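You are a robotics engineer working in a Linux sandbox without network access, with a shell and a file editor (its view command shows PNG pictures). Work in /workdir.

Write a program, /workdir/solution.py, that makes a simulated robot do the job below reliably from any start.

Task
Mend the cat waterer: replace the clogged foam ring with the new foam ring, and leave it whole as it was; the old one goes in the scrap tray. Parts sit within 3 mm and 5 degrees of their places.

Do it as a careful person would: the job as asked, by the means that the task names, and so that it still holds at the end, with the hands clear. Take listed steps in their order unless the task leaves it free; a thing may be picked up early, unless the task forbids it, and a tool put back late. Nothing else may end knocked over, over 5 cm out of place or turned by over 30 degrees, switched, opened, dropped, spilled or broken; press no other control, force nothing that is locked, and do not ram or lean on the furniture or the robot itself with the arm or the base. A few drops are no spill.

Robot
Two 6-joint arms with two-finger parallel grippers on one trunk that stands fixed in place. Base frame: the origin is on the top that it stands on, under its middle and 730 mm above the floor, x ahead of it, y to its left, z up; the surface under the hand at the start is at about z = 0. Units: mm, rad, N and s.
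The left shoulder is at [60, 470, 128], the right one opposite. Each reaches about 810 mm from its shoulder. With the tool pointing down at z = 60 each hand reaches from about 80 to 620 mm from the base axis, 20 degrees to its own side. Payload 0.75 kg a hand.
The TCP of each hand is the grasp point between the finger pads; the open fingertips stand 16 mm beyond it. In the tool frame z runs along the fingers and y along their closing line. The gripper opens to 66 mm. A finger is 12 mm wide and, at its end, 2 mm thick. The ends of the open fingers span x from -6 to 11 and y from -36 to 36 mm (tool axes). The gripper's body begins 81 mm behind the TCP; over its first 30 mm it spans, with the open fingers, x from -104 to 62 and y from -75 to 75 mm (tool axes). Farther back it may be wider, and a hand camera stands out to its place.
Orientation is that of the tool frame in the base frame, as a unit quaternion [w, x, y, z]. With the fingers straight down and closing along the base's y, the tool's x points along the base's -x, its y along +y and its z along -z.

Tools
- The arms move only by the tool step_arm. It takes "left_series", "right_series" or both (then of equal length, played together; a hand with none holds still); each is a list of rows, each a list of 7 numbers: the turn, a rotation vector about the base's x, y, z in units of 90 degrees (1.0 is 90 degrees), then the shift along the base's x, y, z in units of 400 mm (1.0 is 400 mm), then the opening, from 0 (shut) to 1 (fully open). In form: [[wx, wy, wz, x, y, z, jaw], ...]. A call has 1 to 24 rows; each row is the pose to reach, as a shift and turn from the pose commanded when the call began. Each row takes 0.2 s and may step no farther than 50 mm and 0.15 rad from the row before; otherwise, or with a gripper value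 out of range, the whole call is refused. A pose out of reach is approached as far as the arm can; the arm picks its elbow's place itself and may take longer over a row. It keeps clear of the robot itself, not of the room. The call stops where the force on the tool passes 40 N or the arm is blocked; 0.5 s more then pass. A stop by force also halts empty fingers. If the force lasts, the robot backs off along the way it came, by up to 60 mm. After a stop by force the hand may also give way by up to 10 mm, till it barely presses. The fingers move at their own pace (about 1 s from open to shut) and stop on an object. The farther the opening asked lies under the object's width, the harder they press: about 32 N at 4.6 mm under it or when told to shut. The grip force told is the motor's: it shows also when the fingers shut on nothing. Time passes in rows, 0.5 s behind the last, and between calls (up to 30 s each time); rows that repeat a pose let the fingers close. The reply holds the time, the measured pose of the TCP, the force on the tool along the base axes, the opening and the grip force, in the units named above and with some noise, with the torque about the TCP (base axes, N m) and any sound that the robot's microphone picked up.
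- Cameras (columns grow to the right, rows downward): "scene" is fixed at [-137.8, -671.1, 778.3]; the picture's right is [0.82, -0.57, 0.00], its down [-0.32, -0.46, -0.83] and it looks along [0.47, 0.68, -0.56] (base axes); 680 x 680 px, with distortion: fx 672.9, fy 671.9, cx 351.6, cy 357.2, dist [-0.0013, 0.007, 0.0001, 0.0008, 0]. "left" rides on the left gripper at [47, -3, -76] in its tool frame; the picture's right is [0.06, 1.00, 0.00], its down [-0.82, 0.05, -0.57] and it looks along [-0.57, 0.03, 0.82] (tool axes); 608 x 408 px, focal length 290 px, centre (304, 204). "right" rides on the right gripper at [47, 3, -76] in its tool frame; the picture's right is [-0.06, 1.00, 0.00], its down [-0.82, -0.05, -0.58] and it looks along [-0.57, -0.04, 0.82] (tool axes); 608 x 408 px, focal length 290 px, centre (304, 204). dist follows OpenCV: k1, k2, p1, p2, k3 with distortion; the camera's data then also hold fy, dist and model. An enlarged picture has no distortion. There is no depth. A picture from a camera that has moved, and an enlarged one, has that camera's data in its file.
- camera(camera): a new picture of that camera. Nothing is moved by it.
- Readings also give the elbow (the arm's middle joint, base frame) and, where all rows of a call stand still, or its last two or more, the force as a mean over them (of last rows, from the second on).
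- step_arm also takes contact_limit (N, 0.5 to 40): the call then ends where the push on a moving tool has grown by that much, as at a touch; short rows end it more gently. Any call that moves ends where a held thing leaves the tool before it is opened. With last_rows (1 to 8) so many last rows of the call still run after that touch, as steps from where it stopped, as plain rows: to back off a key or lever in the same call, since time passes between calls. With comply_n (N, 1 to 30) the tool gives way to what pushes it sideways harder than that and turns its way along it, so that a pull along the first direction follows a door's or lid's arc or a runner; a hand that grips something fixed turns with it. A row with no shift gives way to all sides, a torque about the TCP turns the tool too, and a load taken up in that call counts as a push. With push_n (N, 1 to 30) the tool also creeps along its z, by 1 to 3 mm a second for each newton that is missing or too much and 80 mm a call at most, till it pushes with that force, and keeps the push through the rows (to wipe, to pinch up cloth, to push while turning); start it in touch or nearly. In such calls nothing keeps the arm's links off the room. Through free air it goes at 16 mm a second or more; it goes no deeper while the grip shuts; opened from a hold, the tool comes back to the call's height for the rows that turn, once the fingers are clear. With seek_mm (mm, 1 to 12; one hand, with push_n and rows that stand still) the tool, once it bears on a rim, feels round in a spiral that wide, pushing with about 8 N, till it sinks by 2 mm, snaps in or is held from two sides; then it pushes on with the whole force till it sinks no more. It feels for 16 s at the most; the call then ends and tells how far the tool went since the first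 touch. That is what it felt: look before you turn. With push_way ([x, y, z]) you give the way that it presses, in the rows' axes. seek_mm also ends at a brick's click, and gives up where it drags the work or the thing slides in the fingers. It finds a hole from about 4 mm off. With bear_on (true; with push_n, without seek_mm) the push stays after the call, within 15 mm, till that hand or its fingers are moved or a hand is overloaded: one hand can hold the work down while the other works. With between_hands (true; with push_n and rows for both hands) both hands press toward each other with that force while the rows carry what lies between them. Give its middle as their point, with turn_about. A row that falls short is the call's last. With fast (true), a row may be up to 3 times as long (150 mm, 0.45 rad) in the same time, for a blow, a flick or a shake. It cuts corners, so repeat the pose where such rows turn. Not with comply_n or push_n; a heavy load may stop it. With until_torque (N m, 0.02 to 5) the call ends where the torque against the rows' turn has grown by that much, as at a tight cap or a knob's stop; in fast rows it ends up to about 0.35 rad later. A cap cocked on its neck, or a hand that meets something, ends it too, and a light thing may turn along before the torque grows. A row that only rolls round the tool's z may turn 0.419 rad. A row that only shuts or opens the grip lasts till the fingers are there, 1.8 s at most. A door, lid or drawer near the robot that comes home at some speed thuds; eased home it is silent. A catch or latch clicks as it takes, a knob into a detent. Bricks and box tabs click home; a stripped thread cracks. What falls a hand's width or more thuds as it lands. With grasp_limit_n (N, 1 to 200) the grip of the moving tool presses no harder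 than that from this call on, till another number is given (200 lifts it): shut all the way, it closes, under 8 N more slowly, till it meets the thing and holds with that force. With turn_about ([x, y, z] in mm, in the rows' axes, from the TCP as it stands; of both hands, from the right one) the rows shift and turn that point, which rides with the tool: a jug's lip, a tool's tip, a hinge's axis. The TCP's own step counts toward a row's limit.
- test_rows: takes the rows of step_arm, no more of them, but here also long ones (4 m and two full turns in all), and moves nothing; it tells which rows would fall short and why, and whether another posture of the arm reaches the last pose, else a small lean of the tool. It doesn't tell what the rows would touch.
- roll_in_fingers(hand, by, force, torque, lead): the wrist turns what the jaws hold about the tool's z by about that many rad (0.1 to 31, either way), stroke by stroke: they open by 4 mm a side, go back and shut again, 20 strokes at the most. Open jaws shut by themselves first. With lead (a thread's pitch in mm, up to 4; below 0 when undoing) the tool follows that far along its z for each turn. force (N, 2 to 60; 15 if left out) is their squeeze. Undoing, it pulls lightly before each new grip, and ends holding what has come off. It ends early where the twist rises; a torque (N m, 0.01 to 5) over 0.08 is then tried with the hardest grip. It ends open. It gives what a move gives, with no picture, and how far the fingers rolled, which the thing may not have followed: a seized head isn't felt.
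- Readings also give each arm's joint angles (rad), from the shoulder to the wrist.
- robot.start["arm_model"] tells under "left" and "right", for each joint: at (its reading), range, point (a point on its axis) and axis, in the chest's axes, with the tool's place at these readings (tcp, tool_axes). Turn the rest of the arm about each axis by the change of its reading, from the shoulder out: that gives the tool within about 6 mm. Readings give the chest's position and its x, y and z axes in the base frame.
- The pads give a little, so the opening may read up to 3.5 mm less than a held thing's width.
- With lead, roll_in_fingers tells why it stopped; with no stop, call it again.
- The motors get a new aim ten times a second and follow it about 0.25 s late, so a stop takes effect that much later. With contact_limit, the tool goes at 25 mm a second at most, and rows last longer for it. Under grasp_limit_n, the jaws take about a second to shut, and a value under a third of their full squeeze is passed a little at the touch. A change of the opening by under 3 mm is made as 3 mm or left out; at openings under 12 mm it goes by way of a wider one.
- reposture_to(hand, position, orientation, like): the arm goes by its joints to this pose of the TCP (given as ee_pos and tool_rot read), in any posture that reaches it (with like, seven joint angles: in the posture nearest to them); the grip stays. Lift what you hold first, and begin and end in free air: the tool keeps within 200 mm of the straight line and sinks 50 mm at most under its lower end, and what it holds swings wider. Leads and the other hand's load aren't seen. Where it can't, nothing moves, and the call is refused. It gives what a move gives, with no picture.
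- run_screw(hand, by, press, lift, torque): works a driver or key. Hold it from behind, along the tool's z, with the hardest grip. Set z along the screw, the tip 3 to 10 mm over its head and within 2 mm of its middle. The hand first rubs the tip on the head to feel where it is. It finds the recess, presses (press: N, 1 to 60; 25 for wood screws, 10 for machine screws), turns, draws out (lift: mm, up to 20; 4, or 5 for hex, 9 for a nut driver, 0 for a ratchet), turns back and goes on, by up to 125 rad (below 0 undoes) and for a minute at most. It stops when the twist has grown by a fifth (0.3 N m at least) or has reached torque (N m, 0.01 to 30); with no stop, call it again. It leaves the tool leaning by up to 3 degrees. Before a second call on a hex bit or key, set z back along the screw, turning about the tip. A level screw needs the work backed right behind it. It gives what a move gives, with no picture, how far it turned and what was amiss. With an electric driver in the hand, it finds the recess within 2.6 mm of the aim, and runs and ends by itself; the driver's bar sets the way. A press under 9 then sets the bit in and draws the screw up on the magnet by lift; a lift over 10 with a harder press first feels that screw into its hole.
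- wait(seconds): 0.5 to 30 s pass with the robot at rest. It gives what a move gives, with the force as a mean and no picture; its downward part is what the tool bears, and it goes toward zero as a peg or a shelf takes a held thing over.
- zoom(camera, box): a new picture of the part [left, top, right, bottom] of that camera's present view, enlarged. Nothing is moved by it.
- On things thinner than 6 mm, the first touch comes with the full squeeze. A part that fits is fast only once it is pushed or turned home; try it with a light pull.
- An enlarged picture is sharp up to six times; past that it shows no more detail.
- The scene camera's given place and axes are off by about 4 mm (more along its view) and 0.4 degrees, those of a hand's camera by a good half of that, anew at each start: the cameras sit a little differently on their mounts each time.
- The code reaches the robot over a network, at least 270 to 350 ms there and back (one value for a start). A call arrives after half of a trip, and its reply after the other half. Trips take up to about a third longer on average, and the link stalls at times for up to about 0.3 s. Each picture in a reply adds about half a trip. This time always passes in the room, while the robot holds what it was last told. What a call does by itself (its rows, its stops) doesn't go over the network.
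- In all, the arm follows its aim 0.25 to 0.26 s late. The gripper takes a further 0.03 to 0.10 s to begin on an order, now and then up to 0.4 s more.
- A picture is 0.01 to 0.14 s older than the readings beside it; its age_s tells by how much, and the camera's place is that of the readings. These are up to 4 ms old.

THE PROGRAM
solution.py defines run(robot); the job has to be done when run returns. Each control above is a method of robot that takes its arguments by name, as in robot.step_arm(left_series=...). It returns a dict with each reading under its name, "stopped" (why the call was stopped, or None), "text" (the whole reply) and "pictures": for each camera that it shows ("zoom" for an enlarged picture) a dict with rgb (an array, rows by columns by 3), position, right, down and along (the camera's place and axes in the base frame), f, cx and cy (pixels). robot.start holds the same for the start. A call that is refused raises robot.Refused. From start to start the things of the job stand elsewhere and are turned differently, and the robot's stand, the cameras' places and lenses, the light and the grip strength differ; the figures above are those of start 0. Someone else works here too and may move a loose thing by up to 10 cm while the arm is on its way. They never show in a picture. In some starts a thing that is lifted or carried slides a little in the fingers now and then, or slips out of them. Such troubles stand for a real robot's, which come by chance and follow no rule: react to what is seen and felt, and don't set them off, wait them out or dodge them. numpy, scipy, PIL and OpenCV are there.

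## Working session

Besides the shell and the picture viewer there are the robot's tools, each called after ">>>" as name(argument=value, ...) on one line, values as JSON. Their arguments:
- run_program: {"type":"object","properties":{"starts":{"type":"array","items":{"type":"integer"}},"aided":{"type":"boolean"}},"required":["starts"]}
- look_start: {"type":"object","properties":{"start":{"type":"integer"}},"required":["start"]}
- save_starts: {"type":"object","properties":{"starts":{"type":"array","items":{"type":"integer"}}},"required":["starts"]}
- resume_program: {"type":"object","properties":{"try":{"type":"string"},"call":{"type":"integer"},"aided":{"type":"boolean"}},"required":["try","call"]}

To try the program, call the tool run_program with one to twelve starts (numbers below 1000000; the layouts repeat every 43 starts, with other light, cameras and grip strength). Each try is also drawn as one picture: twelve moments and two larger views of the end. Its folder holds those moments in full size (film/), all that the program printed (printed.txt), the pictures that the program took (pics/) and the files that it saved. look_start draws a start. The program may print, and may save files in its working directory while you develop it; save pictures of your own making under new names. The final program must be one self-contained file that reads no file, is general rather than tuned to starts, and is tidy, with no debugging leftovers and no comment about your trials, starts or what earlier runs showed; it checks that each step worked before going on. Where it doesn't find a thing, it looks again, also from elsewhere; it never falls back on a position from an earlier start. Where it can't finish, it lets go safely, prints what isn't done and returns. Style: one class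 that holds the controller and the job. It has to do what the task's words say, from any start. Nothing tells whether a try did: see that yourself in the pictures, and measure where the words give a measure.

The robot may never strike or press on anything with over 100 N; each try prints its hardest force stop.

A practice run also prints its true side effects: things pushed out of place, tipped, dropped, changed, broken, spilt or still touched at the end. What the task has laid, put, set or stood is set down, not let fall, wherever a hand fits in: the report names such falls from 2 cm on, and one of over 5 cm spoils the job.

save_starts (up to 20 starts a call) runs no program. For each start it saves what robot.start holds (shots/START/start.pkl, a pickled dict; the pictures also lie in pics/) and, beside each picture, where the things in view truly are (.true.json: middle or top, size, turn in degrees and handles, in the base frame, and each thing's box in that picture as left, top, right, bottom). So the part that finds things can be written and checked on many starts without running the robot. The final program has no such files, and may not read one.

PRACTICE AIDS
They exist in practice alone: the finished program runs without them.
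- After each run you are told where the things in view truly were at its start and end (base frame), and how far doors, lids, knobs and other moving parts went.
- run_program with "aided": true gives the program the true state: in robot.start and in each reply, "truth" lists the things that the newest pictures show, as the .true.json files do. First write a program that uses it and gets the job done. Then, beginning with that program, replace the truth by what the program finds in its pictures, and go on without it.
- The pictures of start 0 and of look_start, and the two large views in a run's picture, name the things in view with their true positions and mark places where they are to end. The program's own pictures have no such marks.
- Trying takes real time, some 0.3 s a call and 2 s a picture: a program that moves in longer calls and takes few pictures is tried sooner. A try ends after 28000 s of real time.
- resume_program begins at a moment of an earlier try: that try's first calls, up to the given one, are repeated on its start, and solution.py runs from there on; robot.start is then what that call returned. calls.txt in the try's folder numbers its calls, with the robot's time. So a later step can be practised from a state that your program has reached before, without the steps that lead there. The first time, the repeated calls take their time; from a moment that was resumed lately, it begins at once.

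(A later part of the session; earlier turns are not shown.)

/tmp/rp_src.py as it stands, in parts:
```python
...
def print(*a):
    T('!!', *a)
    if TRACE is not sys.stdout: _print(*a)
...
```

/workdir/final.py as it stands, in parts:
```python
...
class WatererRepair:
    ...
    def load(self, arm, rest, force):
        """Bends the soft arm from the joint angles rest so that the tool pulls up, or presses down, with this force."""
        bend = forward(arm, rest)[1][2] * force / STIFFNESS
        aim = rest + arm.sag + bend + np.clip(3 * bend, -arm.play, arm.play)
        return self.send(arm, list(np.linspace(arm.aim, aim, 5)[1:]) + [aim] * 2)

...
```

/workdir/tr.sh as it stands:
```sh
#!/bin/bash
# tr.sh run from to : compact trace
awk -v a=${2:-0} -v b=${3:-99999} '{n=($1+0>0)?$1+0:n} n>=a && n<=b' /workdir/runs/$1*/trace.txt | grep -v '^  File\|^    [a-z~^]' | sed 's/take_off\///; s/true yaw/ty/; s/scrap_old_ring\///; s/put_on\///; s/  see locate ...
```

>>> run_program(starts=[15,16,18,19,20,21,22,23,24,25,26,27])

```text
start 15: the program ran to its end; ended at 619 s after 319 calls; force stops 0; side effects: none; picture: runs/029_start15/film.png
truly, at the start (base frame, mm): new foam ring middle [285.0, -78.0, 25.0], turned -151.0 degrees; filter tray middle [360.0, 150.0, 77.0], turned -90.0 degrees; carbon filter middle [360.0, 150.0, 77.0], turned -90.0 degrees; steel top middle [360.0, 150.0, 91.0], turned -90.0 degrees; riser tube middle [360.0, 150.0, 90.0], turned -90.0 degrees; flower spout middle [360.0, 150.0, 131.0], turned -90.0 degrees; scrap top [310.0, 420.0, 13.0], turned -90.0 degrees; waterer basin middle [360.0, 150.0, 44.0], turned -90.0 degrees; scrap tray middle [310.0, 420.0, 22.0], turned -90.0 degrees; red shorts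 middle [304.0, -429.0, 34.0], its own corners (two of the hem, then the upper outer ends) [[258.0, -419.0, 1.0], [267.0, -548.0, 1.0], [371.0, -547.0, 5.0], [397.0, -399.0, 2.0]], the middle of its top edge [324.0, -505.0, 1.0], 18% lying open; grey project board middle [360.0, 150.0, 5.0], turned -90.0 degrees; cat waterer leaflet middle [657.0, 150.0, 133.0], turned -90.0 degrees; address label middle [240.0, 660.0, 77.0], turned -90.0 degrees; label feeder middle [266.0, 660.0, 40.0], turned -90.0 degrees
truly, at the end (base frame, mm): filter tray middle [357.0, 151.0, 77.0], turned -90.0 degrees; carbon filter middle [359.0, 151.0, 77.0], turned -91.0 degrees; steel top middle [357.0, 151.0, 91.0], turned -90.0 degrees; flower spout middle [358.0, 152.0, 131.0], turned -90.0 degrees; clogged foam ring middle [308.0, 415.0, 29.0], turned -91.0 degrees; scrap top [310.0, 420.0, 13.0], turned -90.0 degrees; waterer basin middle [358.0, 152.0, 44.0], turned -90.0 degrees; red shorts middle [304.0, -429.0, 34.0], its own corners (two of the hem, then the upper outer ends) [[258.0, -419.0, 1.0], [267.0, -548.0, 1.0], [371.0, -547.0, 5.0], [397.0, -399.0, 2.0]], the middle of its top edge [324.0, -505.0, 1.0], 18% lying open; scrap tray middle [310.0, 420.0, 22.0], turned -90.0 degrees; grey project board middle [360.0, 150.0, 5.0], turned -90.0 degrees; cat waterer leaflet middle [657.0, 150.0, 133.0], turned -90.0 degrees; address label middle [240.0, 660.0, 77.0], turned -90.0 degrees
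The filter tray is no longer where it was.
The waterer is mended.
calls 319 time 618.8

start 16: the program ran to its end; ended at 562 s after 308 calls; force stops 0; side effects: none; picture: runs/029_start16/film.png
truly, at the start (base frame, mm): new foam ring middle [297.0, -57.0, 25.0], turned -179.0 degrees; filter tray middle [360.0, 200.0, 77.0], turned -90.0 degrees; carbon filter middle [360.0, 200.0, 77.0], turned -90.0 degrees; steel top middle [360.0, 200.0, 91.0], turned -90.0 degrees; riser tube middle [360.0, 200.0, 90.0], turned -90.0 degrees; flower spout middle [360.0, 200.0, 131.0], turned -90.0 degrees; scrap top [310.0, 470.0, 13.0], turned -90.0 degrees; scrap tray middle [310.0, 470.0, 22.0], turned -90.0 degrees; red shorts middle [304.0, -379.0, 34.0], its own corners (two of the hem, then the upper outer ends) [[258.0, -369.0, 1.0], [267.0, -498.0, 1.0], [371.0, -497.0, 5.0], [397.0, -349.0, 2.0]], the middle of its top edge [324.0, -455.0, 1.0], 18% lying open; waterer basin middle [360.0, 200.0, 44.0], turned -90.0 degrees; grey project board middle [360.0, 200.0, 5.0], turned -90.0 degrees; address label middle [240.0, 710.0, 77.0], turned -90.0 degrees; label feeder middle [266.0, 710.0, 40.0], turned -90.0 degrees; cat waterer leaflet middle [657.0, 200.0, 133.0], turned -90.0 degrees
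truly, at the end (base frame, mm): filter tray middle [365.0, 200.0, 77.0], turned -91.0 degrees; carbon filter middle [364.0, 198.0, 77.0], turned -94.0 degrees; steel top middle [364.0, 199.0, 91.0], turned -105.0 degrees; flower spout middle [364.0, 200.0, 131.0], turned -89.0 degrees; clogged foam ring middle [307.0, 470.0, 29.0], turned -94.0 degrees; scrap top [310.0, 470.0, 13.0], turned -90.0 degrees; scrap tray middle [310.0, 470.0, 22.0], turned -90.0 degrees; red shorts middle [304.0, -379.0, 34.0], its own corners (two of the hem, then the upper outer ends) [[258.0, -369.0, 1.0], [267.0, -498.0, 1.0], [371.0, -497.0, 5.0], [397.0, -349.0, 2.0]], the middle of its top edge [324.0, -455.0, 1.0], 18% lying open; waterer basin middle [364.0, 200.0, 44.0], turned -92.0 degrees; grey project board middle [360.0, 200.0, 5.0], turned -90.0 degrees; address label middle [240.0, 710.0, 77.0], turned -90.0 degrees; label feeder middle [266.0, 710.0, 40.0], turned -90.0 degrees; cat waterer leaflet middle [657.0, 200.0, 133.0], turned -90.0 degrees
The waterer is mended.
calls 308 time 561.9

start 18: the program ran to its end; ended at 329 s after 187 calls; force stops 1, the hardest at 44 N; side effects: none; picture: runs/029_start18/film.png
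truly, at the start (base frame, mm): new foam ring middle [291.0, 1.0, 25.0], turned 140.0 degrees; filter tray middle [360.0, 150.0, 77.0], turned -90.0 degrees; carbon filter middle [360.0, 150.0, 77.0], turned -90.0 degrees; steel top middle [360.0, 150.0, 91.0], turned -90.0 degrees; riser tube middle [360.0, 150.0, 90.0], turned -90.0 degrees; flower spout middle [360.0, 150.0, 131.0], turned -90.0 degrees; scrap top [310.0, 420.0, 13.0], turned -90.0 degrees; red shorts middle [304.0, -429.0, 34.0], its own corners (two of the hem, then the upper outer ends) [[258.0, -419.0, 1.0], [267.0, -548.0, 1.0], [371.0, -547.0, 5.0], [397.0, -399.0, 2.0]], the middle of its top edge [324.0, -505.0, 1.0], 18% lying open; scrap tray middle [310.0, 420.0, 22.0], turned -90.0 degrees; waterer basin middle [360.0, 150.0, 44.0], turned -90.0 degrees; grey project board middle [360.0, 150.0, 5.0], turned -90.0 degrees; address label middle [240.0, 660.0, 77.0], turned -90.0 degrees
truly, at the end (base frame, mm): new foam ring middle [316.0, -69.0, 25.0], turned 137.0 degrees; filter tray middle [94.0, 250.0, 18.0], turned -92.0 degrees; carbon filter middle [253.0, 281.0, 23.0], turned -90.0 degrees; steel top middle [460.0, 323.0, 27.0], turned -90.0 degrees; cordless pump middle [361.0, 150.0, 38.0], turned -91.0 degrees; riser tube middle [438.0, 478.0, 51.0], turned -99.0 degrees; flower spout middle [117.0, 103.0, 14.0], turned -91.0 degrees; clogged foam ring middle [306.0, 419.0, 29.0], turned -94.0 degrees; scrap top [310.0, 420.0, 13.0], turned -90.0 degrees; waterer basin middle [361.0, 150.0, 44.0], turned -91.0 degrees; grey project board middle [360.0, 150.0, 5.0], turned -90.0 degrees; scrap tray middle [310.0, 420.0, 22.0], turned -90.0 degrees; red shorts middle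 [304.0, -429.0, 34.0], its own corners (two of the hem, then the upper outer ends) [[258.0, -419.0, 1.0], [267.0, -548.0, 1.0], [371.0, -547.0, 5.0], [397.0, -399.0, 2.0]], the middle of its top edge [324.0, -505.0, 1.0], 18% lying open; cat waterer leaflet middle [657.0, 150.0, 133.0], turned -90.0 degrees
The new foam ring is no longer where it was.
row 1 steps farther than a row can; nothing moved.
row 1 steps farther than a row can; nothing moved.
row 1 steps farther than a row can; nothing moved.
row 1 steps farther than a row can; nothing moved.
row 1 steps farther than a row can; nothing moved.
Stopped, since a step failed again and again. Not done: put on the new foam ring; put on the riser tube; put on the filter tray; put on the carbon filter; put on the steel top; put on the flower spout; take the hands clear.
row 1 steps farther than a row can; nothing moved.
row 1 steps farther than a row can; nothing moved.
row 1 steps farther than a row can; nothing moved.
row 1 steps farther than a row can; nothing moved.
row 1 steps farther than a row can; nothing moved.
row 1 steps farther than a row can; nothing moved.
calls 187 time 328.6

start 19: the program ran to its end; ended at 536 s after 282 calls; force stops 0; side effects: none; picture: runs/029_start19/film.png
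truly, at the start (base frame, mm): new foam ring middle [219.0, -125.0, 25.0], turned -89.0 degrees; filter tray middle [360.0, 150.0, 77.0], turned -90.0 degrees; carbon filter middle [360.0, 150.0, 77.0], turned -90.0 degrees; steel top middle [360.0, 150.0, 91.0], turned -90.0 degrees; riser tube middle [360.0, 150.0, 90.0], turned -90.0 degrees; flower spout middle [360.0, 150.0, 131.0], turned -90.0 degrees; scrap top [310.0, 420.0, 13.0], turned -90.0 degrees; red shorts middle [304.0, -429.0, 34.0], its own corners (two of the hem, then the upper outer ends) [[258.0, -419.0, 1.0], [267.0, -548.0, 1.0], [371.0, -547.0, 5.0], [397.0, -399.0, 2.0]], the middle of its top edge [324.0, -505.0, 1.0], 18% lying open; waterer basin middle [360.0, 150.0, 44.0], turned -90.0 degrees; scrap tray middle [310.0, 420.0, 22.0], turned -90.0 degrees; grey project board middle [360.0, 150.0, 5.0], turned -90.0 degrees; address label middle [240.0, 660.0, 77.0], turned -90.0 degrees; cat waterer leaflet middle [657.0, 150.0, 133.0], turned -90.0 degrees
truly, at the end (base frame, mm): filter tray middle [362.0, 151.0, 77.0], turned -90.0 degrees; carbon filter middle [363.0, 149.0, 77.0], turned -91.0 degrees; steel top middle [363.0, 149.0, 91.0], turned -90.0 degrees; flower spout middle [361.0, 150.0, 131.0], turned -90.0 degrees; clogged foam ring middle [306.0, 420.0, 29.0], turned -90.0 degrees; scrap top [310.0, 420.0, 13.0], turned -90.0 degrees; red shorts middle [304.0, -429.0, 34.0], its own corners (two of the hem, then the upper outer ends) [[258.0, -419.0, 1.0], [267.0, -548.0, 1.0], [371.0, -547.0, 5.0], [397.0, -399.0, 2.0]], the middle of its top edge [324.0, -505.0, 1.0], 18% lying open; waterer basin middle [361.0, 150.0, 44.0], turned -90.0 degrees; scrap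 tray middle [310.0, 420.0, 22.0], turned -90.0 degrees; grey project board middle [360.0, 150.0, 5.0], turned -90.0 degrees; cat waterer leaflet middle [657.0, 150.0, 133.0], turned -90.0 degrees
The waterer is mended.
calls 282 time 535.7

start 20: the program ran to its end; ended at 623 s after 342 calls; force stops 1, the hardest at 40 N; side effects: none; picture: runs/029_start20/film.png
truly, at the start (base frame, mm): new foam ring middle [286.0, -9.0, 25.0], turned 107.0 degrees; filter tray middle [360.0, 150.0, 77.0], turned -90.0 degrees; carbon filter middle [360.0, 150.0, 77.0], turned -90.0 degrees; steel top middle [360.0, 150.0, 91.0], turned -90.0 degrees; riser tube middle [360.0, 150.0, 90.0], turned -90.0 degrees; flower spout middle [360.0, 150.0, 131.0], turned -90.0 degrees; scrap top [310.0, 420.0, 13.0], turned -90.0 degrees; scrap tray middle [310.0, 420.0, 22.0], turned -90.0 degrees; red shorts middle [304.0, -429.0, 34.0], its own corners (two of the hem, then the upper outer ends) [[258.0, -419.0, 1.0], [267.0, -548.0, 1.0], [371.0, -547.0, 5.0], [397.0, -399.0, 2.0]], the middle of its top edge [324.0, -505.0, 1.0], 18% lying open; waterer basin middle [360.0, 150.0, 44.0], turned -90.0 degrees; grey project board middle [360.0, 150.0, 5.0], turned -90.0 degrees; address label middle [240.0, 660.0, 77.0], turned -90.0 degrees; label feeder middle [266.0, 660.0, 40.0], turned -90.0 degrees; toy fish middle [97.0, 615.0, 13.0], turned -5.0 degrees; cat waterer leaflet middle [657.0, 150.0, 133.0], turned -90.0 degrees
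truly, at the end (base frame, mm): filter tray middle [361.0, 151.0, 77.0], turned -90.0 degrees; carbon filter middle [361.0, 150.0, 77.0], turned -86.0 degrees; steel top middle [360.0, 151.0, 91.0], turned -90.0 degrees; flower spout middle [360.0, 151.0, 131.0], turned -90.0 degrees; clogged foam ring middle [311.0, 421.0, 29.0], turned -91.0 degrees; scrap top [310.0, 420.0, 13.0], turned -90.0 degrees; scrap tray middle [310.0, 420.0, 22.0], turned -90.0 degrees; red shorts middle [304.0, -429.0, 34.0], its own corners (two of the hem, then the upper outer ends) [[258.0, -419.0, 1.0], [267.0, -548.0, 1.0], [371.0, -547.0, 5.0], [397.0, -399.0, 2.0]], the middle of its top edge [324.0, -505.0, 1.0], 18% lying open; waterer basin middle [360.0, 151.0, 44.0], turned -90.0 degrees; grey project board middle [360.0, 150.0, 5.0], turned -90.0 degrees; address label middle [240.0, 660.0, 77.0], turned -90.0 degrees; label feeder middle [266.0, 660.0, 40.0], turned -90.0 degrees; toy fish middle [97.0, 615.0, 13.0], turned -5.0 degrees
truly, parts that move: small brown carton right top flap turns from 90 (shut) to 0 (open) degrees: -0 at the start, -0 to -0 on the way, -0 at the end; small brown carton back top flap turns from 90 (shut) to 0 (open) degrees: 0 at the start, 0 to 0 on the way, 0 at the end; small brown carton right wall turns from 90 (shut) to 0 (open) degrees: 2 at the start, 2 to 2 on the way, 2 at the end
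The carbon filter is not in its place.
The waterer is mended.
calls 342 time 623.1

start 21: the program ran to its end; ended at 647 s after 355 calls; force stops 0; side effects: none; picture: runs/029_start21/film.png
truly, at the start (base frame, mm): new foam ring middle [215.0, -56.0, 25.0], turned -81.0 degrees; filter tray middle [360.0, 150.0, 77.0], turned -90.0 degrees; steel top middle [360.0, 150.0, 91.0], turned -90.0 degrees; flower spout middle [360.0, 150.0, 131.0], turned -90.0 degrees; scrap top [310.0, 420.0, 13.0], turned -90.0 degrees; scrap tray middle [310.0, 420.0, 22.0], turned -90.0 degrees; red shorts middle [304.0, -429.0, 34.0], its own corners (two of the hem, then the upper outer ends) [[258.0, -419.0, 1.0], [267.0, -548.0, 1.0], [371.0, -547.0, 5.0], [397.0, -399.0, 2.0]], the middle of its top edge [324.0, -505.0, 1.0], 18% lying open; address label middle [240.0, 660.0, 77.0], turned -90.0 degrees; label feeder middle [266.0, 660.0, 40.0], turned -90.0 degrees; waterer basin middle [360.0, 150.0, 44.0], turned -90.0 degrees; grey project board middle [360.0, 150.0, 5.0], turned -90.0 degrees; toy fish middle [97.0, 615.0, 13.0], turned -5.0 degrees; cat waterer leaflet middle [657.0, 150.0, 133.0], turned -90.0 degrees
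truly, at the end (base frame, mm): filter tray middle [361.0, 150.0, 77.0], turned -90.0 degrees; carbon filter middle [362.0, 150.0, 77.0], turned -90.0 degrees; steel top middle [361.0, 151.0, 91.0], turned -91.0 degrees; flower spout middle [361.0, 150.0, 131.0], turned -89.0 degrees; clogged foam ring middle [310.0, 418.0, 29.0], turned -91.0 degrees; scrap top [310.0, 420.0, 13.0], turned -90.0 degrees; scrap tray middle [310.0, 420.0, 22.0], turned -90.0 degrees; red shorts middle [304.0, -429.0, 34.0], its own corners (two of the hem, then the upper outer ends) [[258.0, -419.0, 1.0], [267.0, -548.0, 1.0], [371.0, -547.0, 5.0], [397.0, -399.0, 2.0]], the middle of its top edge [324.0, -505.0, 1.0], 18% lying open; address label middle [240.0, 660.0, 77.0], turned -90.0 degrees; label feeder middle [266.0, 660.0, 40.0], turned -90.0 degrees; waterer basin middle [361.0, 150.0, 44.0], turned -90.0 degrees; grey project board middle [360.0, 150.0, 5.0], turned -90.0 degrees; toy fish middle [97.0, 615.0, 13.0], turned -5.0 degrees; cat waterer leaflet middle [657.0, 150.0, 133.0], turned -90.0 degrees
The new foam ring slipped from the fingers.
The new foam ring slipped from the fingers.
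The flower spout is no longer where it was.
The waterer is mended.
calls 355 time 646.5

start 22: the program ran to its end; ended at 514 s after 266 calls; force stops 0; side effects: none; picture: runs/029_start22/film.png
truly, at the start (base frame, mm): new foam ring middle [234.0, -15.0, 25.0], turned -80.0 degrees; filter tray middle [360.0, 150.0, 77.0], turned -90.0 degrees; carbon filter middle [360.0, 150.0, 77.0], turned -90.0 degrees; steel top middle [360.0, 150.0, 91.0], turned -90.0 degrees; riser tube middle [360.0, 150.0, 90.0], turned -90.0 degrees; flower spout middle [360.0, 150.0, 131.0], turned -90.0 degrees; scrap top [310.0, 420.0, 13.0], turned -90.0 degrees; red shorts middle [304.0, -429.0, 34.0], its own corners (two of the hem, then the upper outer ends) [[258.0, -419.0, 1.0], [267.0, -548.0, 1.0], [371.0, -547.0, 5.0], [397.0, -399.0, 2.0]], the middle of its top edge [324.0, -505.0, 1.0], 18% lying open; scrap tray middle [310.0, 420.0, 22.0], turned -90.0 degrees; waterer basin middle [360.0, 150.0, 44.0], turned -90.0 degrees; grey project board middle [360.0, 150.0, 5.0], turned -90.0 degrees; address label middle [240.0, 660.0, 77.0], turned -90.0 degrees; label feeder middle [266.0, 660.0, 40.0], turned -90.0 degrees
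truly, at the end (base frame, mm): filter tray middle [359.0, 150.0, 77.0], turned -90.0 degrees; carbon filter middle [360.0, 149.0, 77.0], turned -90.0 degrees; steel top middle [361.0, 150.0, 91.0], turned -90.0 degrees; flower spout middle [360.0, 150.0, 131.0], turned -90.0 degrees; clogged foam ring middle [309.0, 418.0, 29.0], turned -90.0 degrees; scrap top [310.0, 420.0, 13.0], turned -90.0 degrees; red shorts middle [304.0, -429.0, 34.0], its own corners (two of the hem, then the upper outer ends) [[258.0, -419.0, 1.0], [267.0, -548.0, 1.0], [371.0, -547.0, 5.0], [397.0, -399.0, 2.0]], the middle of its top edge [324.0, -505.0, 1.0], 18% lying open; scrap tray middle [310.0, 420.0, 22.0], turned -90.0 degrees; waterer basin middle [360.0, 150.0, 44.0], turned -90.0 degrees; grey project board middle [360.0, 150.0, 5.0], turned -90.0 degrees; address label middle [240.0, 660.0, 77.0], turned -90.0 degrees; label feeder middle [266.0, 660.0, 40.0], turned -90.0 degrees
The waterer is mended.
calls 266 time 513.7

start 23: the program ran to its end; ended at 614 s after 316 calls; force stops 0; side effects: none; picture: runs/029_start23/film.png
truly, at the start (base frame, mm): new foam ring middle [313.0, -131.0, 25.0], turned 81.0 degrees; filter tray middle [360.0, 150.0, 77.0], turned -90.0 degrees; carbon filter middle [360.0, 150.0, 77.0], turned -90.0 degrees; steel top middle [360.0, 150.0, 91.0], turned -90.0 degrees; riser tube middle [360.0, 150.0, 90.0], turned -90.0 degrees; flower spout middle [360.0, 150.0, 131.0], turned -90.0 degrees; scrap top [310.0, 420.0, 13.0], turned -90.0 degrees; red shorts middle [304.0, -429.0, 34.0], its own corners (two of the hem, then the upper outer ends) [[258.0, -419.0, 1.0], [267.0, -548.0, 1.0], [371.0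, -547.0, 5.0], [397.0, -399.0, 2.0]], the middle of its top edge [324.0, -505.0, 1.0], 18% lying open; scrap tray middle [310.0, 420.0, 22.0], turned -90.0 degrees; waterer basin middle [360.0, 150.0, 44.0], turned -90.0 degrees; grey project board middle [360.0, 150.0, 5.0], turned -90.0 degrees
truly, at the end (base frame, mm): filter tray middle [361.0, 149.0, 77.0], turned -92.0 degrees; carbon filter middle [361.0, 150.0, 77.0], turned -93.0 degrees; steel top middle [361.0, 149.0, 91.0], turned -91.0 degrees; flower spout middle [360.0, 150.0, 131.0], turned -90.0 degrees; clogged foam ring middle [310.0, 419.0, 29.0], turned -89.0 degrees; scrap top [310.0, 420.0, 13.0], turned -90.0 degrees; red shorts middle [304.0, -429.0, 34.0], its own corners (two of the hem, then the upper outer ends) [[258.0, -419.0, 1.0], [267.0, -548.0, 1.0], [371.0, -547.0, 5.0], [397.0, -399.0, 2.0]], the middle of its top edge [324.0, -505.0, 1.0], 18% lying open; scrap tray middle [310.0, 420.0, 22.0], turned -90.0 degrees; waterer basin middle [360.0, 150.0, 44.0], turned -90.0 degrees; grey project board middle [360.0, 150.0, 5.0], turned -90.0 degrees
The steel top slipped from the fingers.
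The waterer is mended.
calls 316 time 613.5

start 24: the program ran to its end; ended at 561 s after 294 calls; force stops 0; side effects: none; picture: runs/029_start24/film.png
truly, at the start (base frame, mm): new foam ring middle [236.0, -81.0, 25.0], turned 73.0 degrees; filter tray middle [360.0, 150.0, 77.0], turned -90.0 degrees; carbon filter middle [360.0, 150.0, 77.0], turned -90.0 degrees; steel top middle [360.0, 150.0, 91.0], turned -90.0 degrees; riser tube middle [360.0, 150.0, 90.0], turned -90.0 degrees; flower spout middle [360.0, 150.0, 131.0], turned -90.0 degrees; scrap top [310.0, 420.0, 13.0], turned -90.0 degrees; red shorts middle [304.0, -429.0, 34.0], its own corners (two of the hem, then the upper outer ends) [[258.0, -419.0, 1.0], [267.0, -548.0, 1.0], [371.0, -547.0, 5.0], [397.0, -399.0, 2.0]], the middle of its top edge [324.0, -505.0, 1.0], 18% lying open; scrap tray middle [310.0, 420.0, 22.0], turned -90.0 degrees; waterer basin middle [360.0, 150.0, 44.0], turned -90.0 degrees; address label middle [240.0, 660.0, 77.0], turned -90.0 degrees; grey project board middle [360.0, 150.0, 5.0], turned -90.0 degrees; label feeder middle [266.0, 660.0, 40.0], turned -90.0 degrees
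truly, at the end (base frame, mm): filter tray middle [361.0, 150.0, 77.0], turned -89.0 degrees; carbon filter middle [361.0, 148.0, 77.0], turned -90.0 degrees; steel top middle [360.0, 149.0, 91.0], turned -90.0 degrees; flower spout middle [360.0, 150.0, 131.0], turned -90.0 degrees; clogged foam ring middle [311.0, 417.0, 29.0], turned -92.0 degrees; scrap top [310.0, 420.0, 13.0], turned -90.0 degrees; red shorts middle [304.0, -429.0, 34.0], its own corners (two of the hem, then the upper outer ends) [[258.0, -419.0, 1.0], [267.0, -548.0, 1.0], [371.0, -547.0, 5.0], [397.0, -399.0, 2.0]], the middle of its top edge [324.0, -505.0, 1.0], 18% lying open; scrap tray middle [310.0, 420.0, 22.0], turned -90.0 degrees; waterer basin middle [360.0, 150.0, 44.0], turned -91.0 degrees; address label middle [240.0, 660.0, 77.0], turned -90.0 degrees; grey project board middle [360.0, 150.0, 5.0], turned -90.0 degrees; label feeder middle [266.0, 660.0, 40.0], turned -90.0 degrees
The filter tray slipped from the fingers.
The waterer is mended.
calls 294 time 560.6

start 25: the program ran to its end; ended at 550 s after 289 calls; force stops 0; side effects: none; picture: runs/029_start25/film.png
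truly, at the start (base frame, mm): new foam ring middle [232.0, -44.0, 25.0], turned -64.0 degrees; filter tray middle [360.0, 150.0, 77.0], turned -90.0 degrees; carbon filter middle [360.0, 150.0, 77.0], turned -90.0 degrees; steel top middle [360.0, 150.0, 91.0], turned -90.0 degrees; riser tube middle [360.0, 150.0, 90.0], turned -90.0 degrees; flower spout middle [360.0, 150.0, 131.0], turned -90.0 degrees; scrap top [310.0, 420.0, 13.0], turned -90.0 degrees; red shorts middle [304.0, -429.0, 34.0], its own corners (two of the hem, then the upper outer ends) [[258.0, -419.0, 1.0], [267.0, -548.0, 1.0], [371.0, -547.0, 5.0], [397.0, -399.0, 2.0]], the middle of its top edge [324.0, -505.0, 1.0], 18% lying open; scrap tray middle [310.0, 420.0, 22.0], turned -90.0 degrees; waterer basin middle [360.0, 150.0, 44.0], turned -90.0 degrees; grey project board middle [360.0, 150.0, 5.0], turned -90.0 degrees; address label middle [240.0, 660.0, 77.0], turned -90.0 degrees; label feeder middle [266.0, 660.0, 40.0], turned -90.0 degrees
truly, at the end (base frame, mm): filter tray middle [360.0, 150.0, 77.0], turned -90.0 degrees; carbon filter middle [360.0, 150.0, 77.0], turned -90.0 degrees; steel top middle [360.0, 148.0, 91.0], turned -90.0 degrees; flower spout middle [360.0, 150.0, 131.0], turned -89.0 degrees; clogged foam ring middle [310.0, 419.0, 29.0], turned -90.0 degrees; scrap top [310.0, 420.0, 13.0], turned -90.0 degrees; red shorts middle [304.0, -429.0, 34.0], its own corners (two of the hem, then the upper outer ends) [[258.0, -419.0, 1.0], [267.0, -548.0, 1.0], [371.0, -547.0, 5.0], [397.0, -399.0, 2.0]], the middle of its top edge [324.0, -505.0, 1.0], 18% lying open; scrap tray middle [310.0, 420.0, 22.0], turned -90.0 degrees; waterer basin middle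 [360.0, 150.0, 44.0], turned -90.0 degrees; grey project board middle [360.0, 150.0, 5.0], turned -90.0 degrees; address label middle [240.0, 660.0, 77.0], turned -90.0 degrees; label feeder middle [266.0, 660.0, 40.0], turned -90.0 degrees
The waterer is mended.
calls 289 time 549.5

start 26: the program ran to its end; ended at 567 s after 306 calls; force stops 0; side effects: none; picture: runs/029_start26/film.png
truly, at the start (base frame, mm): new foam ring middle [285.0, -63.0, 25.0], turned -143.0 degrees; filter tray middle [360.0, 150.0, 77.0], turned -90.0 degrees; carbon filter middle [360.0, 150.0, 77.0], turned -90.0 degrees; steel top middle [360.0, 150.0, 91.0], turned -90.0 degrees; riser tube middle [360.0, 150.0, 90.0], turned -90.0 degrees; flower spout middle [360.0, 150.0, 131.0], turned -90.0 degrees; scrap top [310.0, 420.0, 13.0], turned -90.0 degrees; scrap tray middle [310.0, 420.0, 22.0], turned -90.0 degrees; red shorts middle [304.0, -429.0, 34.0], its own corners (two of the hem, then the upper outer ends) [[258.0, -419.0, 1.0], [267.0, -548.0, 1.0], [371.0, -547.0, 5.0], [397.0, -399.0, 2.0]], the middle of its top edge [324.0, -505.0, 1.0], 18% lying open; waterer basin middle [360.0, 150.0, 44.0], turned -90.0 degrees; grey project board middle [360.0, 150.0, 5.0], turned -90.0 degrees; cat waterer leaflet middle [657.0, 150.0, 133.0], turned -90.0 degrees; address label middle [240.0, 660.0, 77.0], turned -90.0 degrees; label feeder middle [266.0, 660.0, 40.0], turned -90.0 degrees
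truly, at the end (base frame, mm): filter tray middle [359.0, 151.0, 77.0], turned -90.0 degrees; carbon filter middle [359.0, 151.0, 77.0], turned -90.0 degrees; steel top middle [359.0, 150.0, 91.0], turned -91.0 degrees; flower spout middle [359.0, 151.0, 131.0], turned -90.0 degrees; clogged foam ring middle [309.0, 418.0, 29.0], turned -91.0 degrees; scrap top [310.0, 420.0, 13.0], turned -90.0 degrees; scrap tray middle [310.0, 420.0, 22.0], turned -90.0 degrees; red shorts middle [304.0, -429.0, 34.0], its own corners (two of the hem, then the upper outer ends) [[258.0, -419.0, 1.0], [267.0, -548.0, 1.0], [371.0, -547.0, 5.0], [397.0, -399.0, 2.0]], the middle of its top edge [324.0, -505.0, 1.0], 18% lying open; waterer basin middle [359.0, 151.0, 44.0], turned -90.0 degrees; grey project board middle [360.0, 150.0, 5.0], turned -90.0 degrees; cat waterer leaflet middle [657.0, 150.0, 133.0], turned -90.0 degrees; address label middle [240.0, 660.0, 77.0], turned -90.0 degrees; label feeder middle [266.0, 660.0, 40.0], turned -90.0 degrees
The new foam ring slipped from the fingers.
The new foam ring slipped from the fingers.
The waterer is mended.
calls 306 time 566.7

start 27: the program ran to its end; ended at 370 s after 186 calls; force stops 0; side effects: none; picture: runs/029_start27/film.png
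truly, at the start (base frame, mm): new foam ring middle [263.0, -99.0, 25.0], turned 158.0 degrees; filter tray middle [360.0, 150.0, 77.0], turned -90.0 degrees; carbon filter middle [360.0, 150.0, 77.0], turned -90.0 degrees; steel top middle [360.0, 150.0, 91.0], turned -90.0 degrees; riser tube middle [360.0, 150.0, 90.0], turned -90.0 degrees; flower spout middle [360.0, 150.0, 131.0], turned -90.0 degrees; scrap top [310.0, 420.0, 13.0], turned -90.0 degrees; red shorts middle [304.0, -429.0, 34.0], its own corners (two of the hem, then the upper outer ends) [[258.0, -419.0, 1.0], [267.0, -548.0, 1.0], [371.0, -547.0, 5.0], [397.0, -399.0, 2.0]], the middle of its top edge [324.0, -505.0, 1.0], 18% lying open; waterer basin middle [360.0, 150.0, 44.0], turned -90.0 degrees; scrap tray middle [310.0, 420.0, 22.0], turned -90.0 degrees; grey project board middle [360.0, 150.0, 5.0], turned -90.0 degrees
truly, at the end (base frame, mm): new foam ring middle [263.0, -99.0, 25.0], turned 159.0 degrees; filter tray middle [231.0, 281.0, 27.0], turned -91.0 degrees; carbon filter middle [104.0, 172.0, 14.0], turned -90.0 degrees; steel top middle [457.0, 326.0, 27.0], turned -90.0 degrees; cordless pump middle [418.0, 480.0, 32.0], turned -96.0 degrees; riser tube middle [418.0, 480.0, 84.0], turned -96.0 degrees; flower spout middle [297.0, 8.0, 23.0], turned -89.0 degrees; clogged foam ring middle [363.0, 145.0, 31.0], turned -91.0 degrees; scrap top [310.0, 420.0, 13.0], turned -90.0 degrees; scrap tray middle [310.0, 420.0, 22.0], turned -90.0 degrees; toy fish middle [97.0, 615.0, 13.0], turned -5.0 degrees; waterer basin middle [360.0, 150.0, 44.0], turned -90.0 degrees; grey project board middle [360.0, 150.0, 5.0], turned -90.0 degrees; address label middle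 [240.0, 660.0, 77.0], turned -90.0 degrees; label feeder middle [266.0, 660.0, 40.0], turned -90.0 degrees; pate can middle [-5.0, 615.0, 17.0], turned -90.0 degrees
Something lies under the riser tube.
The clogged foam ring slipped from the fingers.
The clogged foam ring has fallen over.
The clogged foam ring is no longer where it was.
The left hand fell short of its aim.
The left hand fell short of its aim.
The left hand fell short of its aim.
The left hand fell short of its aim.
Stopped, since a step failed again and again. Not done: put the clogged foam ring in the scrap tray; put on the new foam ring; put on the riser tube; put on the filter tray; put on the carbon filter; put on the steel top; put on the flower spout; take the hands clear.
The left hand fell short of its aim.
The left hand fell short of its aim.
The left hand fell short of its aim.
The left hand fell short of its aim.
The left hand fell short of its aim.
The left hand fell short of its aim.
calls 186 time 369.4
```

```bash
cd /workdir; grep -n '!!' runs/029_start18/trace.txt | head -3; ./tr.sh 029_start18 160 190 | cut -c1-170 | head -50; grep -n "" runs/029_start18/calls.txt | sed -n '170,176p' | cut -c1-250
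```

```text
172:!! The new foam ring is no longer where it was.
193:!! row 1 steps farther than a row can; nothing moved.
196:!! row 1 steps farther than a row can; nothing moved.
160 L take/grasp/settle [273.7 17.8 38.4] F [1.9, -5.4, 0.0] gap 66.0 0.1 
161 L take/grasp/settle [202.9 165.3 27.8] F [0.6, -2.4, -1.1] gap 66.0 0.0 
162 L take/grasp/lower [201.7 168. 25.1] F [-0.7, 0.5, 0.7] gap 65.9 0.0 row 2: touch
163 L take/grasp/settle [197.3 179.7 29.8] F [0.0, 1.3, 1.0] gap 66.0 0.0 row 9: the force on the tool passed its limit at stops so far: 1, the hardest at 44 N
164 L take/grasp/settle [197.3 179.7 29.8] F [0.0, 1.3, 1.0] gap 66.0 0.0 row 9: the force on the tool passed its limit at stops so far: 1, the hardest at 44 N
!! row 1 steps farther than a row can; nothing moved.
165 L withdraw/set_jaw [197. 179.5 29.8] F [-0.52, 1.21, 0.49] gap 66.0 0.0 stops so far: 1, the hardest at 44 N
166 L withdraw [197. 179.5 29.8] F [-0.52, 1.21, 0.49] gap 66.0 0.0 stops so far: 1, the hardest at 44 N
!! row 1 steps farther than a row can; nothing moved.
167 L withdraw/set_jaw [197. 179.5 29.8] F [-0.48, 1.06, 0.35] gap 66.0 0.1 stops so far: 1, the hardest at 44 N
168 L withdraw [197. 179.5 29.8] F [-0.48, 1.06, 0.35] gap 66.0 0.1 stops so far: 1, the hardest at 44 N
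!! row 1 steps farther than a row can; nothing moved.
169 L withdraw/set_jaw [197. 179.5 29.8] F [-0.77, 1.22, 0.47] gap 66.0 0.0 stops so far: 1, the hardest at 44 N
170 L withdraw [197. 179.5 29.8] F [-0.77, 1.22, 0.47] gap 66.0 0.0 stops so far: 1, the hardest at 44 N
!! row 1 steps farther than a row can; nothing moved.
171 L withdraw/set_jaw [197. 179.5 29.8] F [-0.98, 1.26, 0.56] gap 66.0 0.1 stops so far: 1, the hardest at 44 N
172 L withdraw [197. 179.5 29.8] F [-0.98, 1.26, 0.56] gap 66.0 0.1 stops so far: 1, the hardest at 44 N
!! row 1 steps farther than a row can; nothing moved.
!! Stopped, since a step failed again and again. Not done: put on the new foam ring; put on the riser tube; put on the filter tray; put on the carbon filter; put on the s
173 L give_up/withdraw/set_jaw [197. 179.5 29.8] F [-0.67, 1.0, 0.37] gap 66.0 0.0 stops so far: 1, the hardest at 44 N
174 L give_up/withdraw [197. 179.5 29.8] F [-0.67, 1.0, 0.37] gap 66.0 0.0 stops so far: 1, the hardest at 44 N
175 L give_up/withdraw/set_jaw [197. 179.5 29.8] F [-0.73, 1.14, 0.33] gap 66.0 0.0 stops so far: 1, the hardest at 44 N
176 L give_up/withdraw [197. 179.5 29.8] F [-0.73, 1.14, 0.33] gap 66.0 0.0 stops so far: 1, the hardest at 44 N
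177 L give_up/go_to_rest/travel [197. 179.5 29.8] F [-0.73, 1.14, 0.33] gap 66.0 0.0 stops so far: 1, the hardest at 44 N
!! row 1 steps farther than a row can; nothing moved.
178 L give_up/withdraw/set_jaw [197. 179.5 29.8] F [-0.71, 0.95, 0.56] gap 66.0 0.1 stops so far: 1, the hardest at 44 N
179 L give_up/withdraw [197. 179.5 29.8] F [-0.71, 0.95, 0.56] gap 66.0 0.1 stops so far: 1, the hardest at 44 N
!! row 1 steps farther than a row can; nothing moved.
180 L give_up/withdraw/set_jaw [197. 179.5 29.8] F [-0.98, 1.26, 0.52] gap 66.0 0.1 stops so far: 1, the hardest at 44 N
181 L give_up/withdraw [197. 179.5 29.8] F [-0.98, 1.26, 0.52] gap 66.0 0.1 stops so far: 1, the hardest at 44 N
!! row 1 steps farther than a row can; nothing moved.
182 L give_up/withdraw/set_jaw [197. 179.5 29.8] F [-0.53, 1.06, 0.43] gap 66.0 0.1 stops so far: 1, the hardest at 44 N
183 L give_up/withdraw [197. 179.5 29.8] F [-0.53, 1.06, 0.43] gap 66.0 0.1 stops so far: 1, the hardest at 44 N
!! row 1 steps farther than a row can; nothing moved.
184 L give_up/withdraw/set_jaw [197. 179.5 29.8] F [-0.92, 0.99, 0.68] gap 66.0 0.0 stops so far: 1, the hardest at 44 N
185 L give_up/withdraw [197. 179.5 29.8] F [-0.92, 0.99, 0.68] gap 66.0 0.0 stops so far: 1, the hardest at 44 N
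!! row 1 steps farther than a row can; nothing moved.
186 L give_up/withdraw/set_jaw [197. 179.5 29.8] F [-0.8, 1.23, 0.44] gap 66.0 0.0 stops so far: 1, the hardest at 44 N
187 L give_up/withdraw [197. 179.5 29.8] F [-0.8, 1.23, 0.44] gap 66.0 0.0 stops so far: 1, the hardest at 44 N
!! row 1 steps farther than a row can; nothing moved.
left skew [13.8 2.3 9. -12.6 19.6 27.6] mount [1.4 -0.5 -2.3] play [2.5 19.2 3.8 3.7 2.2 4.2]
right skew [6. -1.6 1.5 7.3 26.7 27.3] mount [0.9 2.5 -0.9] play [3.2 21.8 4.3 16.5 5.5 15. ]
!! calls 187 time 328.6
170:170 321.9 s step_arm
171:171 323.6 s step_arm
172:172 325.2 s step_arm
173:173 326.8 s step_arm
174:174 328.6 s step_arm
```

```bash
cd /workdir && ./tr.sh 029_start27 108 186 | grep -v "settle\|withdraw" | cut -c1-150
```

```text
108 see riser tube [363.1 138. 24.8] [-1.2 -0.7 0.1] q 0.64 
109 L take/grasp [363.1 142.2 179. ] F [0.3, -0.4, -3.4] gap 14.6 32.4 
110 R take/grasp/let_up/load [359. 63.7 92.5] F [-0.84, -0.88, -0.77] gap 0.0 25.1 
111 R take/grasp/let_up [359.8 64.8 118.4] F [-0.1, 0.3, -2.0] gap 0.0 25.2 
112 R take/grasp/let_up/stand_by/travel [310.2 -186.7 245.8] F [2.2, 2.1, 0.6] gap 66.0 0.1 
113 L put_aside/stand_at/set_down/travel [137.9 33. 105.4] F [-1.5, 0.1, -0.3] gap 14.6 33.3 
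114 see riser tube [135.9 33.9 -2.3] [0.3 -1.7 0.2] q 0.66 
115 L put_aside/stand_at/set_down [140.2 33.1 97.9] F [-1.3, 3.1, 21.2] gap 14.6 32.7 
116 L put_aside/stand_at/set_down/lower [140.1 33. 95.8] F [0.5, 1.1, -1.9] gap 14.6 33.2 row 3: touch
117 L put_aside/stand_at/set_down/lower [140.8 32.1 95.6] F [-0.1, -0.1, 4.8] gap 14.6 32.8 row 3: touch
!! Something lies under the riser tube.
122 L put_aside/stand_at/set_down/travel [432.9 477.9 110.9] F [0.5, 0.4, 1.7] gap 14.6 32.7 
123 see riser tube [419.5 471.6 11. ] [-3.7 4.7 -4. ] q 0.60 
123 see riser tube [419.6 471.7 11.2] [-3.6 4.6 -0.3] q 0.60 
124 L put_aside/stand_at/set_down [452.8 475.9 96.8] F [4.8, 1.5, 25.3] gap 14.6 33.5 
125 L put_aside/stand_at/set_down/lower [448.1 474.2 79.3] F [-0.4, 0.7, 4.6] gap 14.3 33.1 row 9: touch
126 L put_aside/stand_at/set_down/lower [448.4 474.2 79.5] F [0.3, 0.2, 4.7] gap 14.3 32.8 row 1: touch
127 L put_aside/stand_at/set_down/release/set_jaw [448.4 474.2 79.4] F [0.77, 0.04, 0.78] gap 36.3 0.0 
128 L put_aside/stand_at/set_down/release [451. 475.2 134.3] F [0.4, -0.2, -2.8] gap 36.3 0.0 
129 see riser tube [439.1 470.3 -19.3] [-0.9 -3.4 -16.7] q 0.23 
129 see riser tube [426.2 471. -9.7] [-0.6 1.6 -1.6] q 0.31 
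130 L put_aside/stand_at/set_down/find/travel [406.1 474.4 175.5] F [1.8, -0.2, 1.1] gap 66.0 0.0 
131 see riser tube [443.8 471.8 -21.7] [0.1 -3.4 -0.7] q 0.27 
131 see riser tube [424.1 473.4 2.4] [0.5 0.1 -0.5] q 0.64 
132 L find_scrap_tray/travel [264.8 416.3 296. ] F [0.2, -0.5, -1.3] gap 66.0 0.0 
134 L take/find/travel [299.1 150.9 117.7] F [0.4, 0.5, 1.8] gap 66.0 0.1 
135 see waterer [362.6 138. 7.7] [-0.1 0. 0. ] q 0.31 
135 see waterer [362.6 138. 7.6] [-0.1 0. 0. ] q 0.31 
136 L take/find/travel [295.1 136.3 213.5] F [0.1, -0.1, -2.3] gap 66.0 0.0 
137 see waterer [364.5 138.6 6.1] [-0. 0.1 0. ] q 0.32 
137 see waterer [364.4 138.6 6.2] [-0. 0.1 0. ] q 0.32 
137 see_fallen clogged foam ring [364.8 139.6 5.5] [1.3 -0.1 -2.3] q 0.57 
138 L take/grasp/travel [359.5 147.7 78.2] F [0.6, -1.2, 3.0] gap 66.0 0.2 
139 see clogged foam ring [363. 138.8 7.2] [0.5 -0.3 -5.8] q 0.78 
141 L take/grasp/lower [363.4 135.7 40.7] F [0.8, -0.9, 0.5] gap 66.0 0.0 
144 L take/grasp/set_jaw [364.4 134.1 42.8] F [0.21, -0.32, -1.64] gap 54.6 1.1 
145 L take/grasp [370. 133.3 139.2] F [-0.6, -0.1, -2.6] gap 55.2 0.1 
146 see clogged foam ring [364.2 136.1 98.3] [0.6 -0.4 -5.5] q 0.16 
146 see clogged foam ring [364.2 136. 98.2] [0.9 -0.4 -5.5] q 0.16 
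!! The clogged foam ring slipped from the fingers.
151 L find_scrap_tray/travel [260. 420.4 295. ] F [1.6, -1.0, 2.4] gap 66.0 0.0 
153 L take/find/travel [303.8 151. 116.1] F [-0.4, 0.7, 1.0] gap 66.0 0.1 
154 see waterer [362.3 136.8 7.3] [-0.1 0.3 0. ] q 0.32 
154 see waterer [362.3 136.8 7.3] [-0.1 0.3 0. ] q 0.32 
155 L take/find/travel [295.4 139.8 211.5] F [0.1, -0.5, -2.3] gap 66.0 0.0 
156 see waterer [363.9 137.1 6.4] [-0.1 0. 0. ] q 0.33 
156 see waterer [363.9 137.1 6.4] [-0.1 0. 0. ] q 0.33 
156 see_fallen clogged foam ring [480.8 119.3 25.2] [1.3 39.2 2.7] q 0.56 
!! The clogged foam ring has fallen over.
157 L take/stand_up/grasp/travel [498.4 123.9 102.4] F [2.0, -0.9, 0.8] gap 66.0 0.0 
158 see clogged foam ring [494. 105.5 30.3] [2.3 40. 2.4] q 0.15 
158 see clogged foam ring [493.2 106.1 31.4] [2.6 40.1 1.7] q 0.15 
!! The clogged foam ring is no longer where it was.
163 L find_scrap_tray/travel [213. 424.5 244.2] F [2.2, -0.6, 1.3] gap 66.0 0.0 
165 L take/find/travel [182. 364.9 70.6] F [2.0, -0.7, 1.2] gap 66.0 0.0 left hand out of reach, approached as far as the arm can: row 8 (row 8: the a
!! The left hand fell short of its aim.
!! The left hand fell short of its aim.
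!! The left hand fell short of its aim.
!! The left hand fell short of its aim.
!! Stopped, since a step failed again and again. Not done: put the clogged foam ring in the scrap tray; put on the new foam ring; put on the riser tub
176 L give_up/go_to_rest/travel [181.6 365.2 70.1] F [1.8, -0.8, 0.9] gap 66.0 0.0 left hand out of reach, approached as far as the arm can: row 1 (ro
!! The left hand fell short of its aim.
!! The left hand fell short of its aim.
!! The left hand fell short of its aim.
!! The left hand fell short of its aim.
!! The left hand fell short of its aim.
!! The left hand fell short of its aim.
left skew [25.3 5.4 4.4 -7.2 -40. 9.9] mount [0.6 -1.7 -0.8] play [2.2 22.5 5.4 4.2 4.1 2. ]
right skew [-4. -23.2 33.2 11.3 -18.1 -45.9] mount [0.5 -2.1 -6.1] play [4.7 20.3 7.5 10.4 5.5 9.6]
!! calls 186 time 369.4
```

```bash
cd /workdir && ./tr.sh 029_start18 146 163 | cut -c1-200; python3 - <<'E'
import pickle,numpy as np
np.set_printoptions(precision=3,suppress=True,linewidth=200)
L=pickle.load(open('/workdir/runs/029_start18/log.pkl','rb'))
for i in range(157,len(L)):
    n,k,o=L[i]
    if i>164: break
    if n=='step_arm':
        r=np.array(k['left_series']); print(i,len(r),r[-1][:3]*90,r[-1][3:6]*400,o['left_joint angles'],o['left_ee_pos'],[l for l in o['text'].split('\n') if not l.startswith(('left_','right_','time','chest'))])
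L=pickle.load(open('/workdir/runs/029_start27/log.pkl','rb'))
for i in (163,165,166):
    n,k,o=L[i]; print(i,o['left_joint angles'],[l[:400] for l in o['text'].split('\n') if not l.startswith(('left_','right_','time','chest'))])
E
./tr.sh 029_start27 92 108 | grep -v settle| cut -c1-140
```

```text
146 L take/grasp/travel [287.1 1.7 80.5] F [0.2, -1.6, 1.0] gap 66.0 0.0 
147 see new foam ring [289. -14.4 0.1] [-0.1 0.3 -0.1] q 0.13 
147 see new foam ring [294. -14.7 -9.6] [-2. 0.5 -0. ] q 0.15 
!! The new foam ring is no longer where it was.
148 L withdraw/set_jaw [287.1 1.6 80.1] F [0.27, -0.69, 1.33] gap 66.0 0.1 
149 L withdraw [287.4 2.3 187.8] F [-2.7, 5.1, -3.2] gap 66.0 0.1 
150 R withdraw/set_jaw [317.4 -189.2 249.9] F [0.32, 0.19, -0.02] gap 66.0 0.0 
151 R withdraw [316.9 -188.2 250.4] F [-0.8, -0.9, -0.5] gap 66.0 0.0 
152 L find/travel [314.1 147.7 109.1] F [0.1, -0.9, 1.6] gap 66.0 0.1 
153 see waterer [351.4 149.3 8. ] [-0. 0. 0.1] q 0.58 
153 ref waterer [351.4 149.3 8. ] [-0. 0. 0.2] q 0.58 
154 L take/find/travel [240.1 -0.6 123.1] F [0.5, -0.4, 0.5] gap 66.0 0.0 
155 see new foam ring [286.1 -14. 2.3] [-0.1 0.3 -0. ] q 0.06 
155 see new foam ring [273.7 -16.1 6.4] [-1.2 1.3 -0.1] q 0.08 
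155 see new foam ring [307.4 -64.6 3.6] [-0. 0.3 -0.4] q 0.79 
156 L take/grasp/travel [307.1 -55. 76.9] F [-3.9, 6.0, -0.8] gap 66.0 0.0 
157 see new foam ring [308.8 -65.6 2.5] [0. 0.3 -0.5] q 0.78 
158 L take/grasp/settle [306.1 -54.9 55.3] F [1.1, -2.6, 1.2] gap 66.0 0.1 
159 L take/grasp/settle [300.3 -41.2 79.8] F [3.6, -6.8, 0.1] gap 66.0 0.1 
160 L take/grasp/settle [273.7 17.8 38.4] F [1.9, -5.4, 0.0] gap 66.0 0.1 
161 L take/grasp/settle [202.9 165.3 27.8] F [0.6, -2.4, -1.1] gap 66.0 0.0 
162 L take/grasp/lower [201.7 168. 25.1] F [-0.7, 0.5, 0.7] gap 65.9 0.0 row 2: touch
163 L take/grasp/settle [197.3 179.7 29.8] F [0.0, 1.3, 1.0] gap 66.0 0.0 row 9: the force on the tool passed its limit at stops so far: 1, the hardest at 44 N
158 2 [-0.383 -0.261  0.553] [-0.012 -0.864 -7.917] [1.115, 0.991, 0.0, 0.524, 0.021, 1.614, 1.091] [313.6, -57.7, 59.3] ["left joints allow a turn about the tool's z of: [4.014, -1.92]"]
159 3 [-2.717 -1.741 -0.172] [-5.779 14.239 34.117] [1.115, 0.824, 0.0, 0.761, 0.017, 1.504, 1.093] [307.7, -44.2, 84.0] ["left joints allow a turn about the tool's z of: [4.014, -1.92]"]
160 4 [ 2.96   1.352 -0.297] [-27.326  55.717 -48.173] [1.114, 0.62, 0.0, 1.276, 0.017, 1.246, 1.079] [280.8, 13.6, 42.0] ["left joints allow a turn about the tool's z of: [4.014, -1.92]"]
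161 13 [-3.55  -2.207 -0.273] [-71.969 145.251 -23.228] [1.121, 0.119, 0.0, 2.135, 0.009, 0.806, 1.079] [208.8, 159.6, 31.1] ["left joints allow a turn about the tool's z of: [4.014, -1.92]"]
162 24 [2.835 1.193 0.311] [-40.912  88.806 -53.043] [1.121, 0.115, 0.0, 2.149, 0.007, 0.792, 1.084] [207.6, 162.3, 28.3] ["left joints allow a turn about the tool's z of: [4.014, -1.92]", "stopped in row 2 (left hand): the force on the tool changed by as much as was asked; the commanded pose now lies on the row's line, as far along as the tool got"]
163 24 [2.169 0.715 0.397] [-109.656  226.413  -81.843] [1.115, 0.009, 0.0, 2.283, 0.012, 0.641, 1.063] [203.3, 174.1, 33.7] ["left joints allow a turn about the tool's z of: [4.014, -1.92]", 'stops so far: 1, the hardest at 44 N', 'stopped in row 9 (left hand): the force on the tool passed its limit at 44 N (the readings are from after the stop); the commanded pose is now the measured one']
164 2 [0. 0. 0.] [0. 0. 0.] [1.115, 0.009, 0.0, 2.283, 0.014, 0.641, 1.061] [203.0, 173.9, 33.7] ["left joints allow a turn about the tool's z of: [4.014, -1.92]", 'stops so far: 1, the hardest at 44 N']
163 [0.192, -0.695, 0.0, 2.101, 0.065, 1.728, 0.227] ["left joints allow a turn about the tool's z of: [3.142, -2.793]"]
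165 [0.649, -0.543, 0.0, 2.613, 0.042, 1.096, 0.684] ["left hand out of reach, approached as far as the arm can: row 8 (row 8: the arm would meet the robot's body; short by 18.0 mm and 0.0 rad)", "left joints allow a turn about the tool's z of: [1.571, 0.0]"]
166 [0.649, -0.543, 0.0, 2.615, 0.042, 1.096, 0.684] ["left joints allow a turn about the tool's z of: [1.571, 0.0]"]
92 see waterer [359.8 142.6 8. ] [-0. 0.2 0. ] q 0.63 
92 ref waterer [359.8 142.6 8. ] [-0. 0.2 0. ] q 0.65 
92 see riser tube [359.3 142.6 8.9] [-0. 0.1 -0. ] q 0.63 
93 R take/grasp/hold_down [352.2 67.5 102.1] F [-3.1, -3.3, 0.6] gap 0.0 24.8 
96 R take/grasp/hold_down/lower [358.9 65.1 92. ] F [-0.1, 1.4, 4.8] gap 0.0 25.3 row 7: touch
97 R take/grasp/hold_down/load [358.1 64. 92.1] F [-0.55, 1.85, 24.6] gap 0.0 25.6 
98 L take/grasp/travel [363.7 143.6 166.5] F [0.2, -0.4, 1.8] gap 66.0 0.2 
99 see waterer [359.6 143.1 7.4] [0.1 0.2 0. ] q 0.66 
99 ref waterer [359.6 143.1 7.4] [0.1 0.2 0. ] q 0.68 
99 see riser tube [359.4 143.1 6.7] [0. 0.4 -0. ] q 0.72 
102 L take/grasp/lower [364.6 142.6 113.9] F [0.5, 0.0, 0.8] gap 36.0 0.0 
105 L take/grasp/set_jaw [364.7 142.6 114.5] F [-3.18, 3.07, 0.11] gap 14.6 33.0 
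106 L take/grasp/pull_loose/load [364.8 142.7 114.5] F [0.69, -0.65, -17.35] gap 14.6 33.4 
107 L take/grasp/pull_loose/load [366.8 140.4 131.9] F [0.21, -0.17, -2.71] gap 14.6 33.1 heard: pop
108 see riser tube [363.1 138. 24.8] [-1.2 -0.7 0.1] q 0.64 
```

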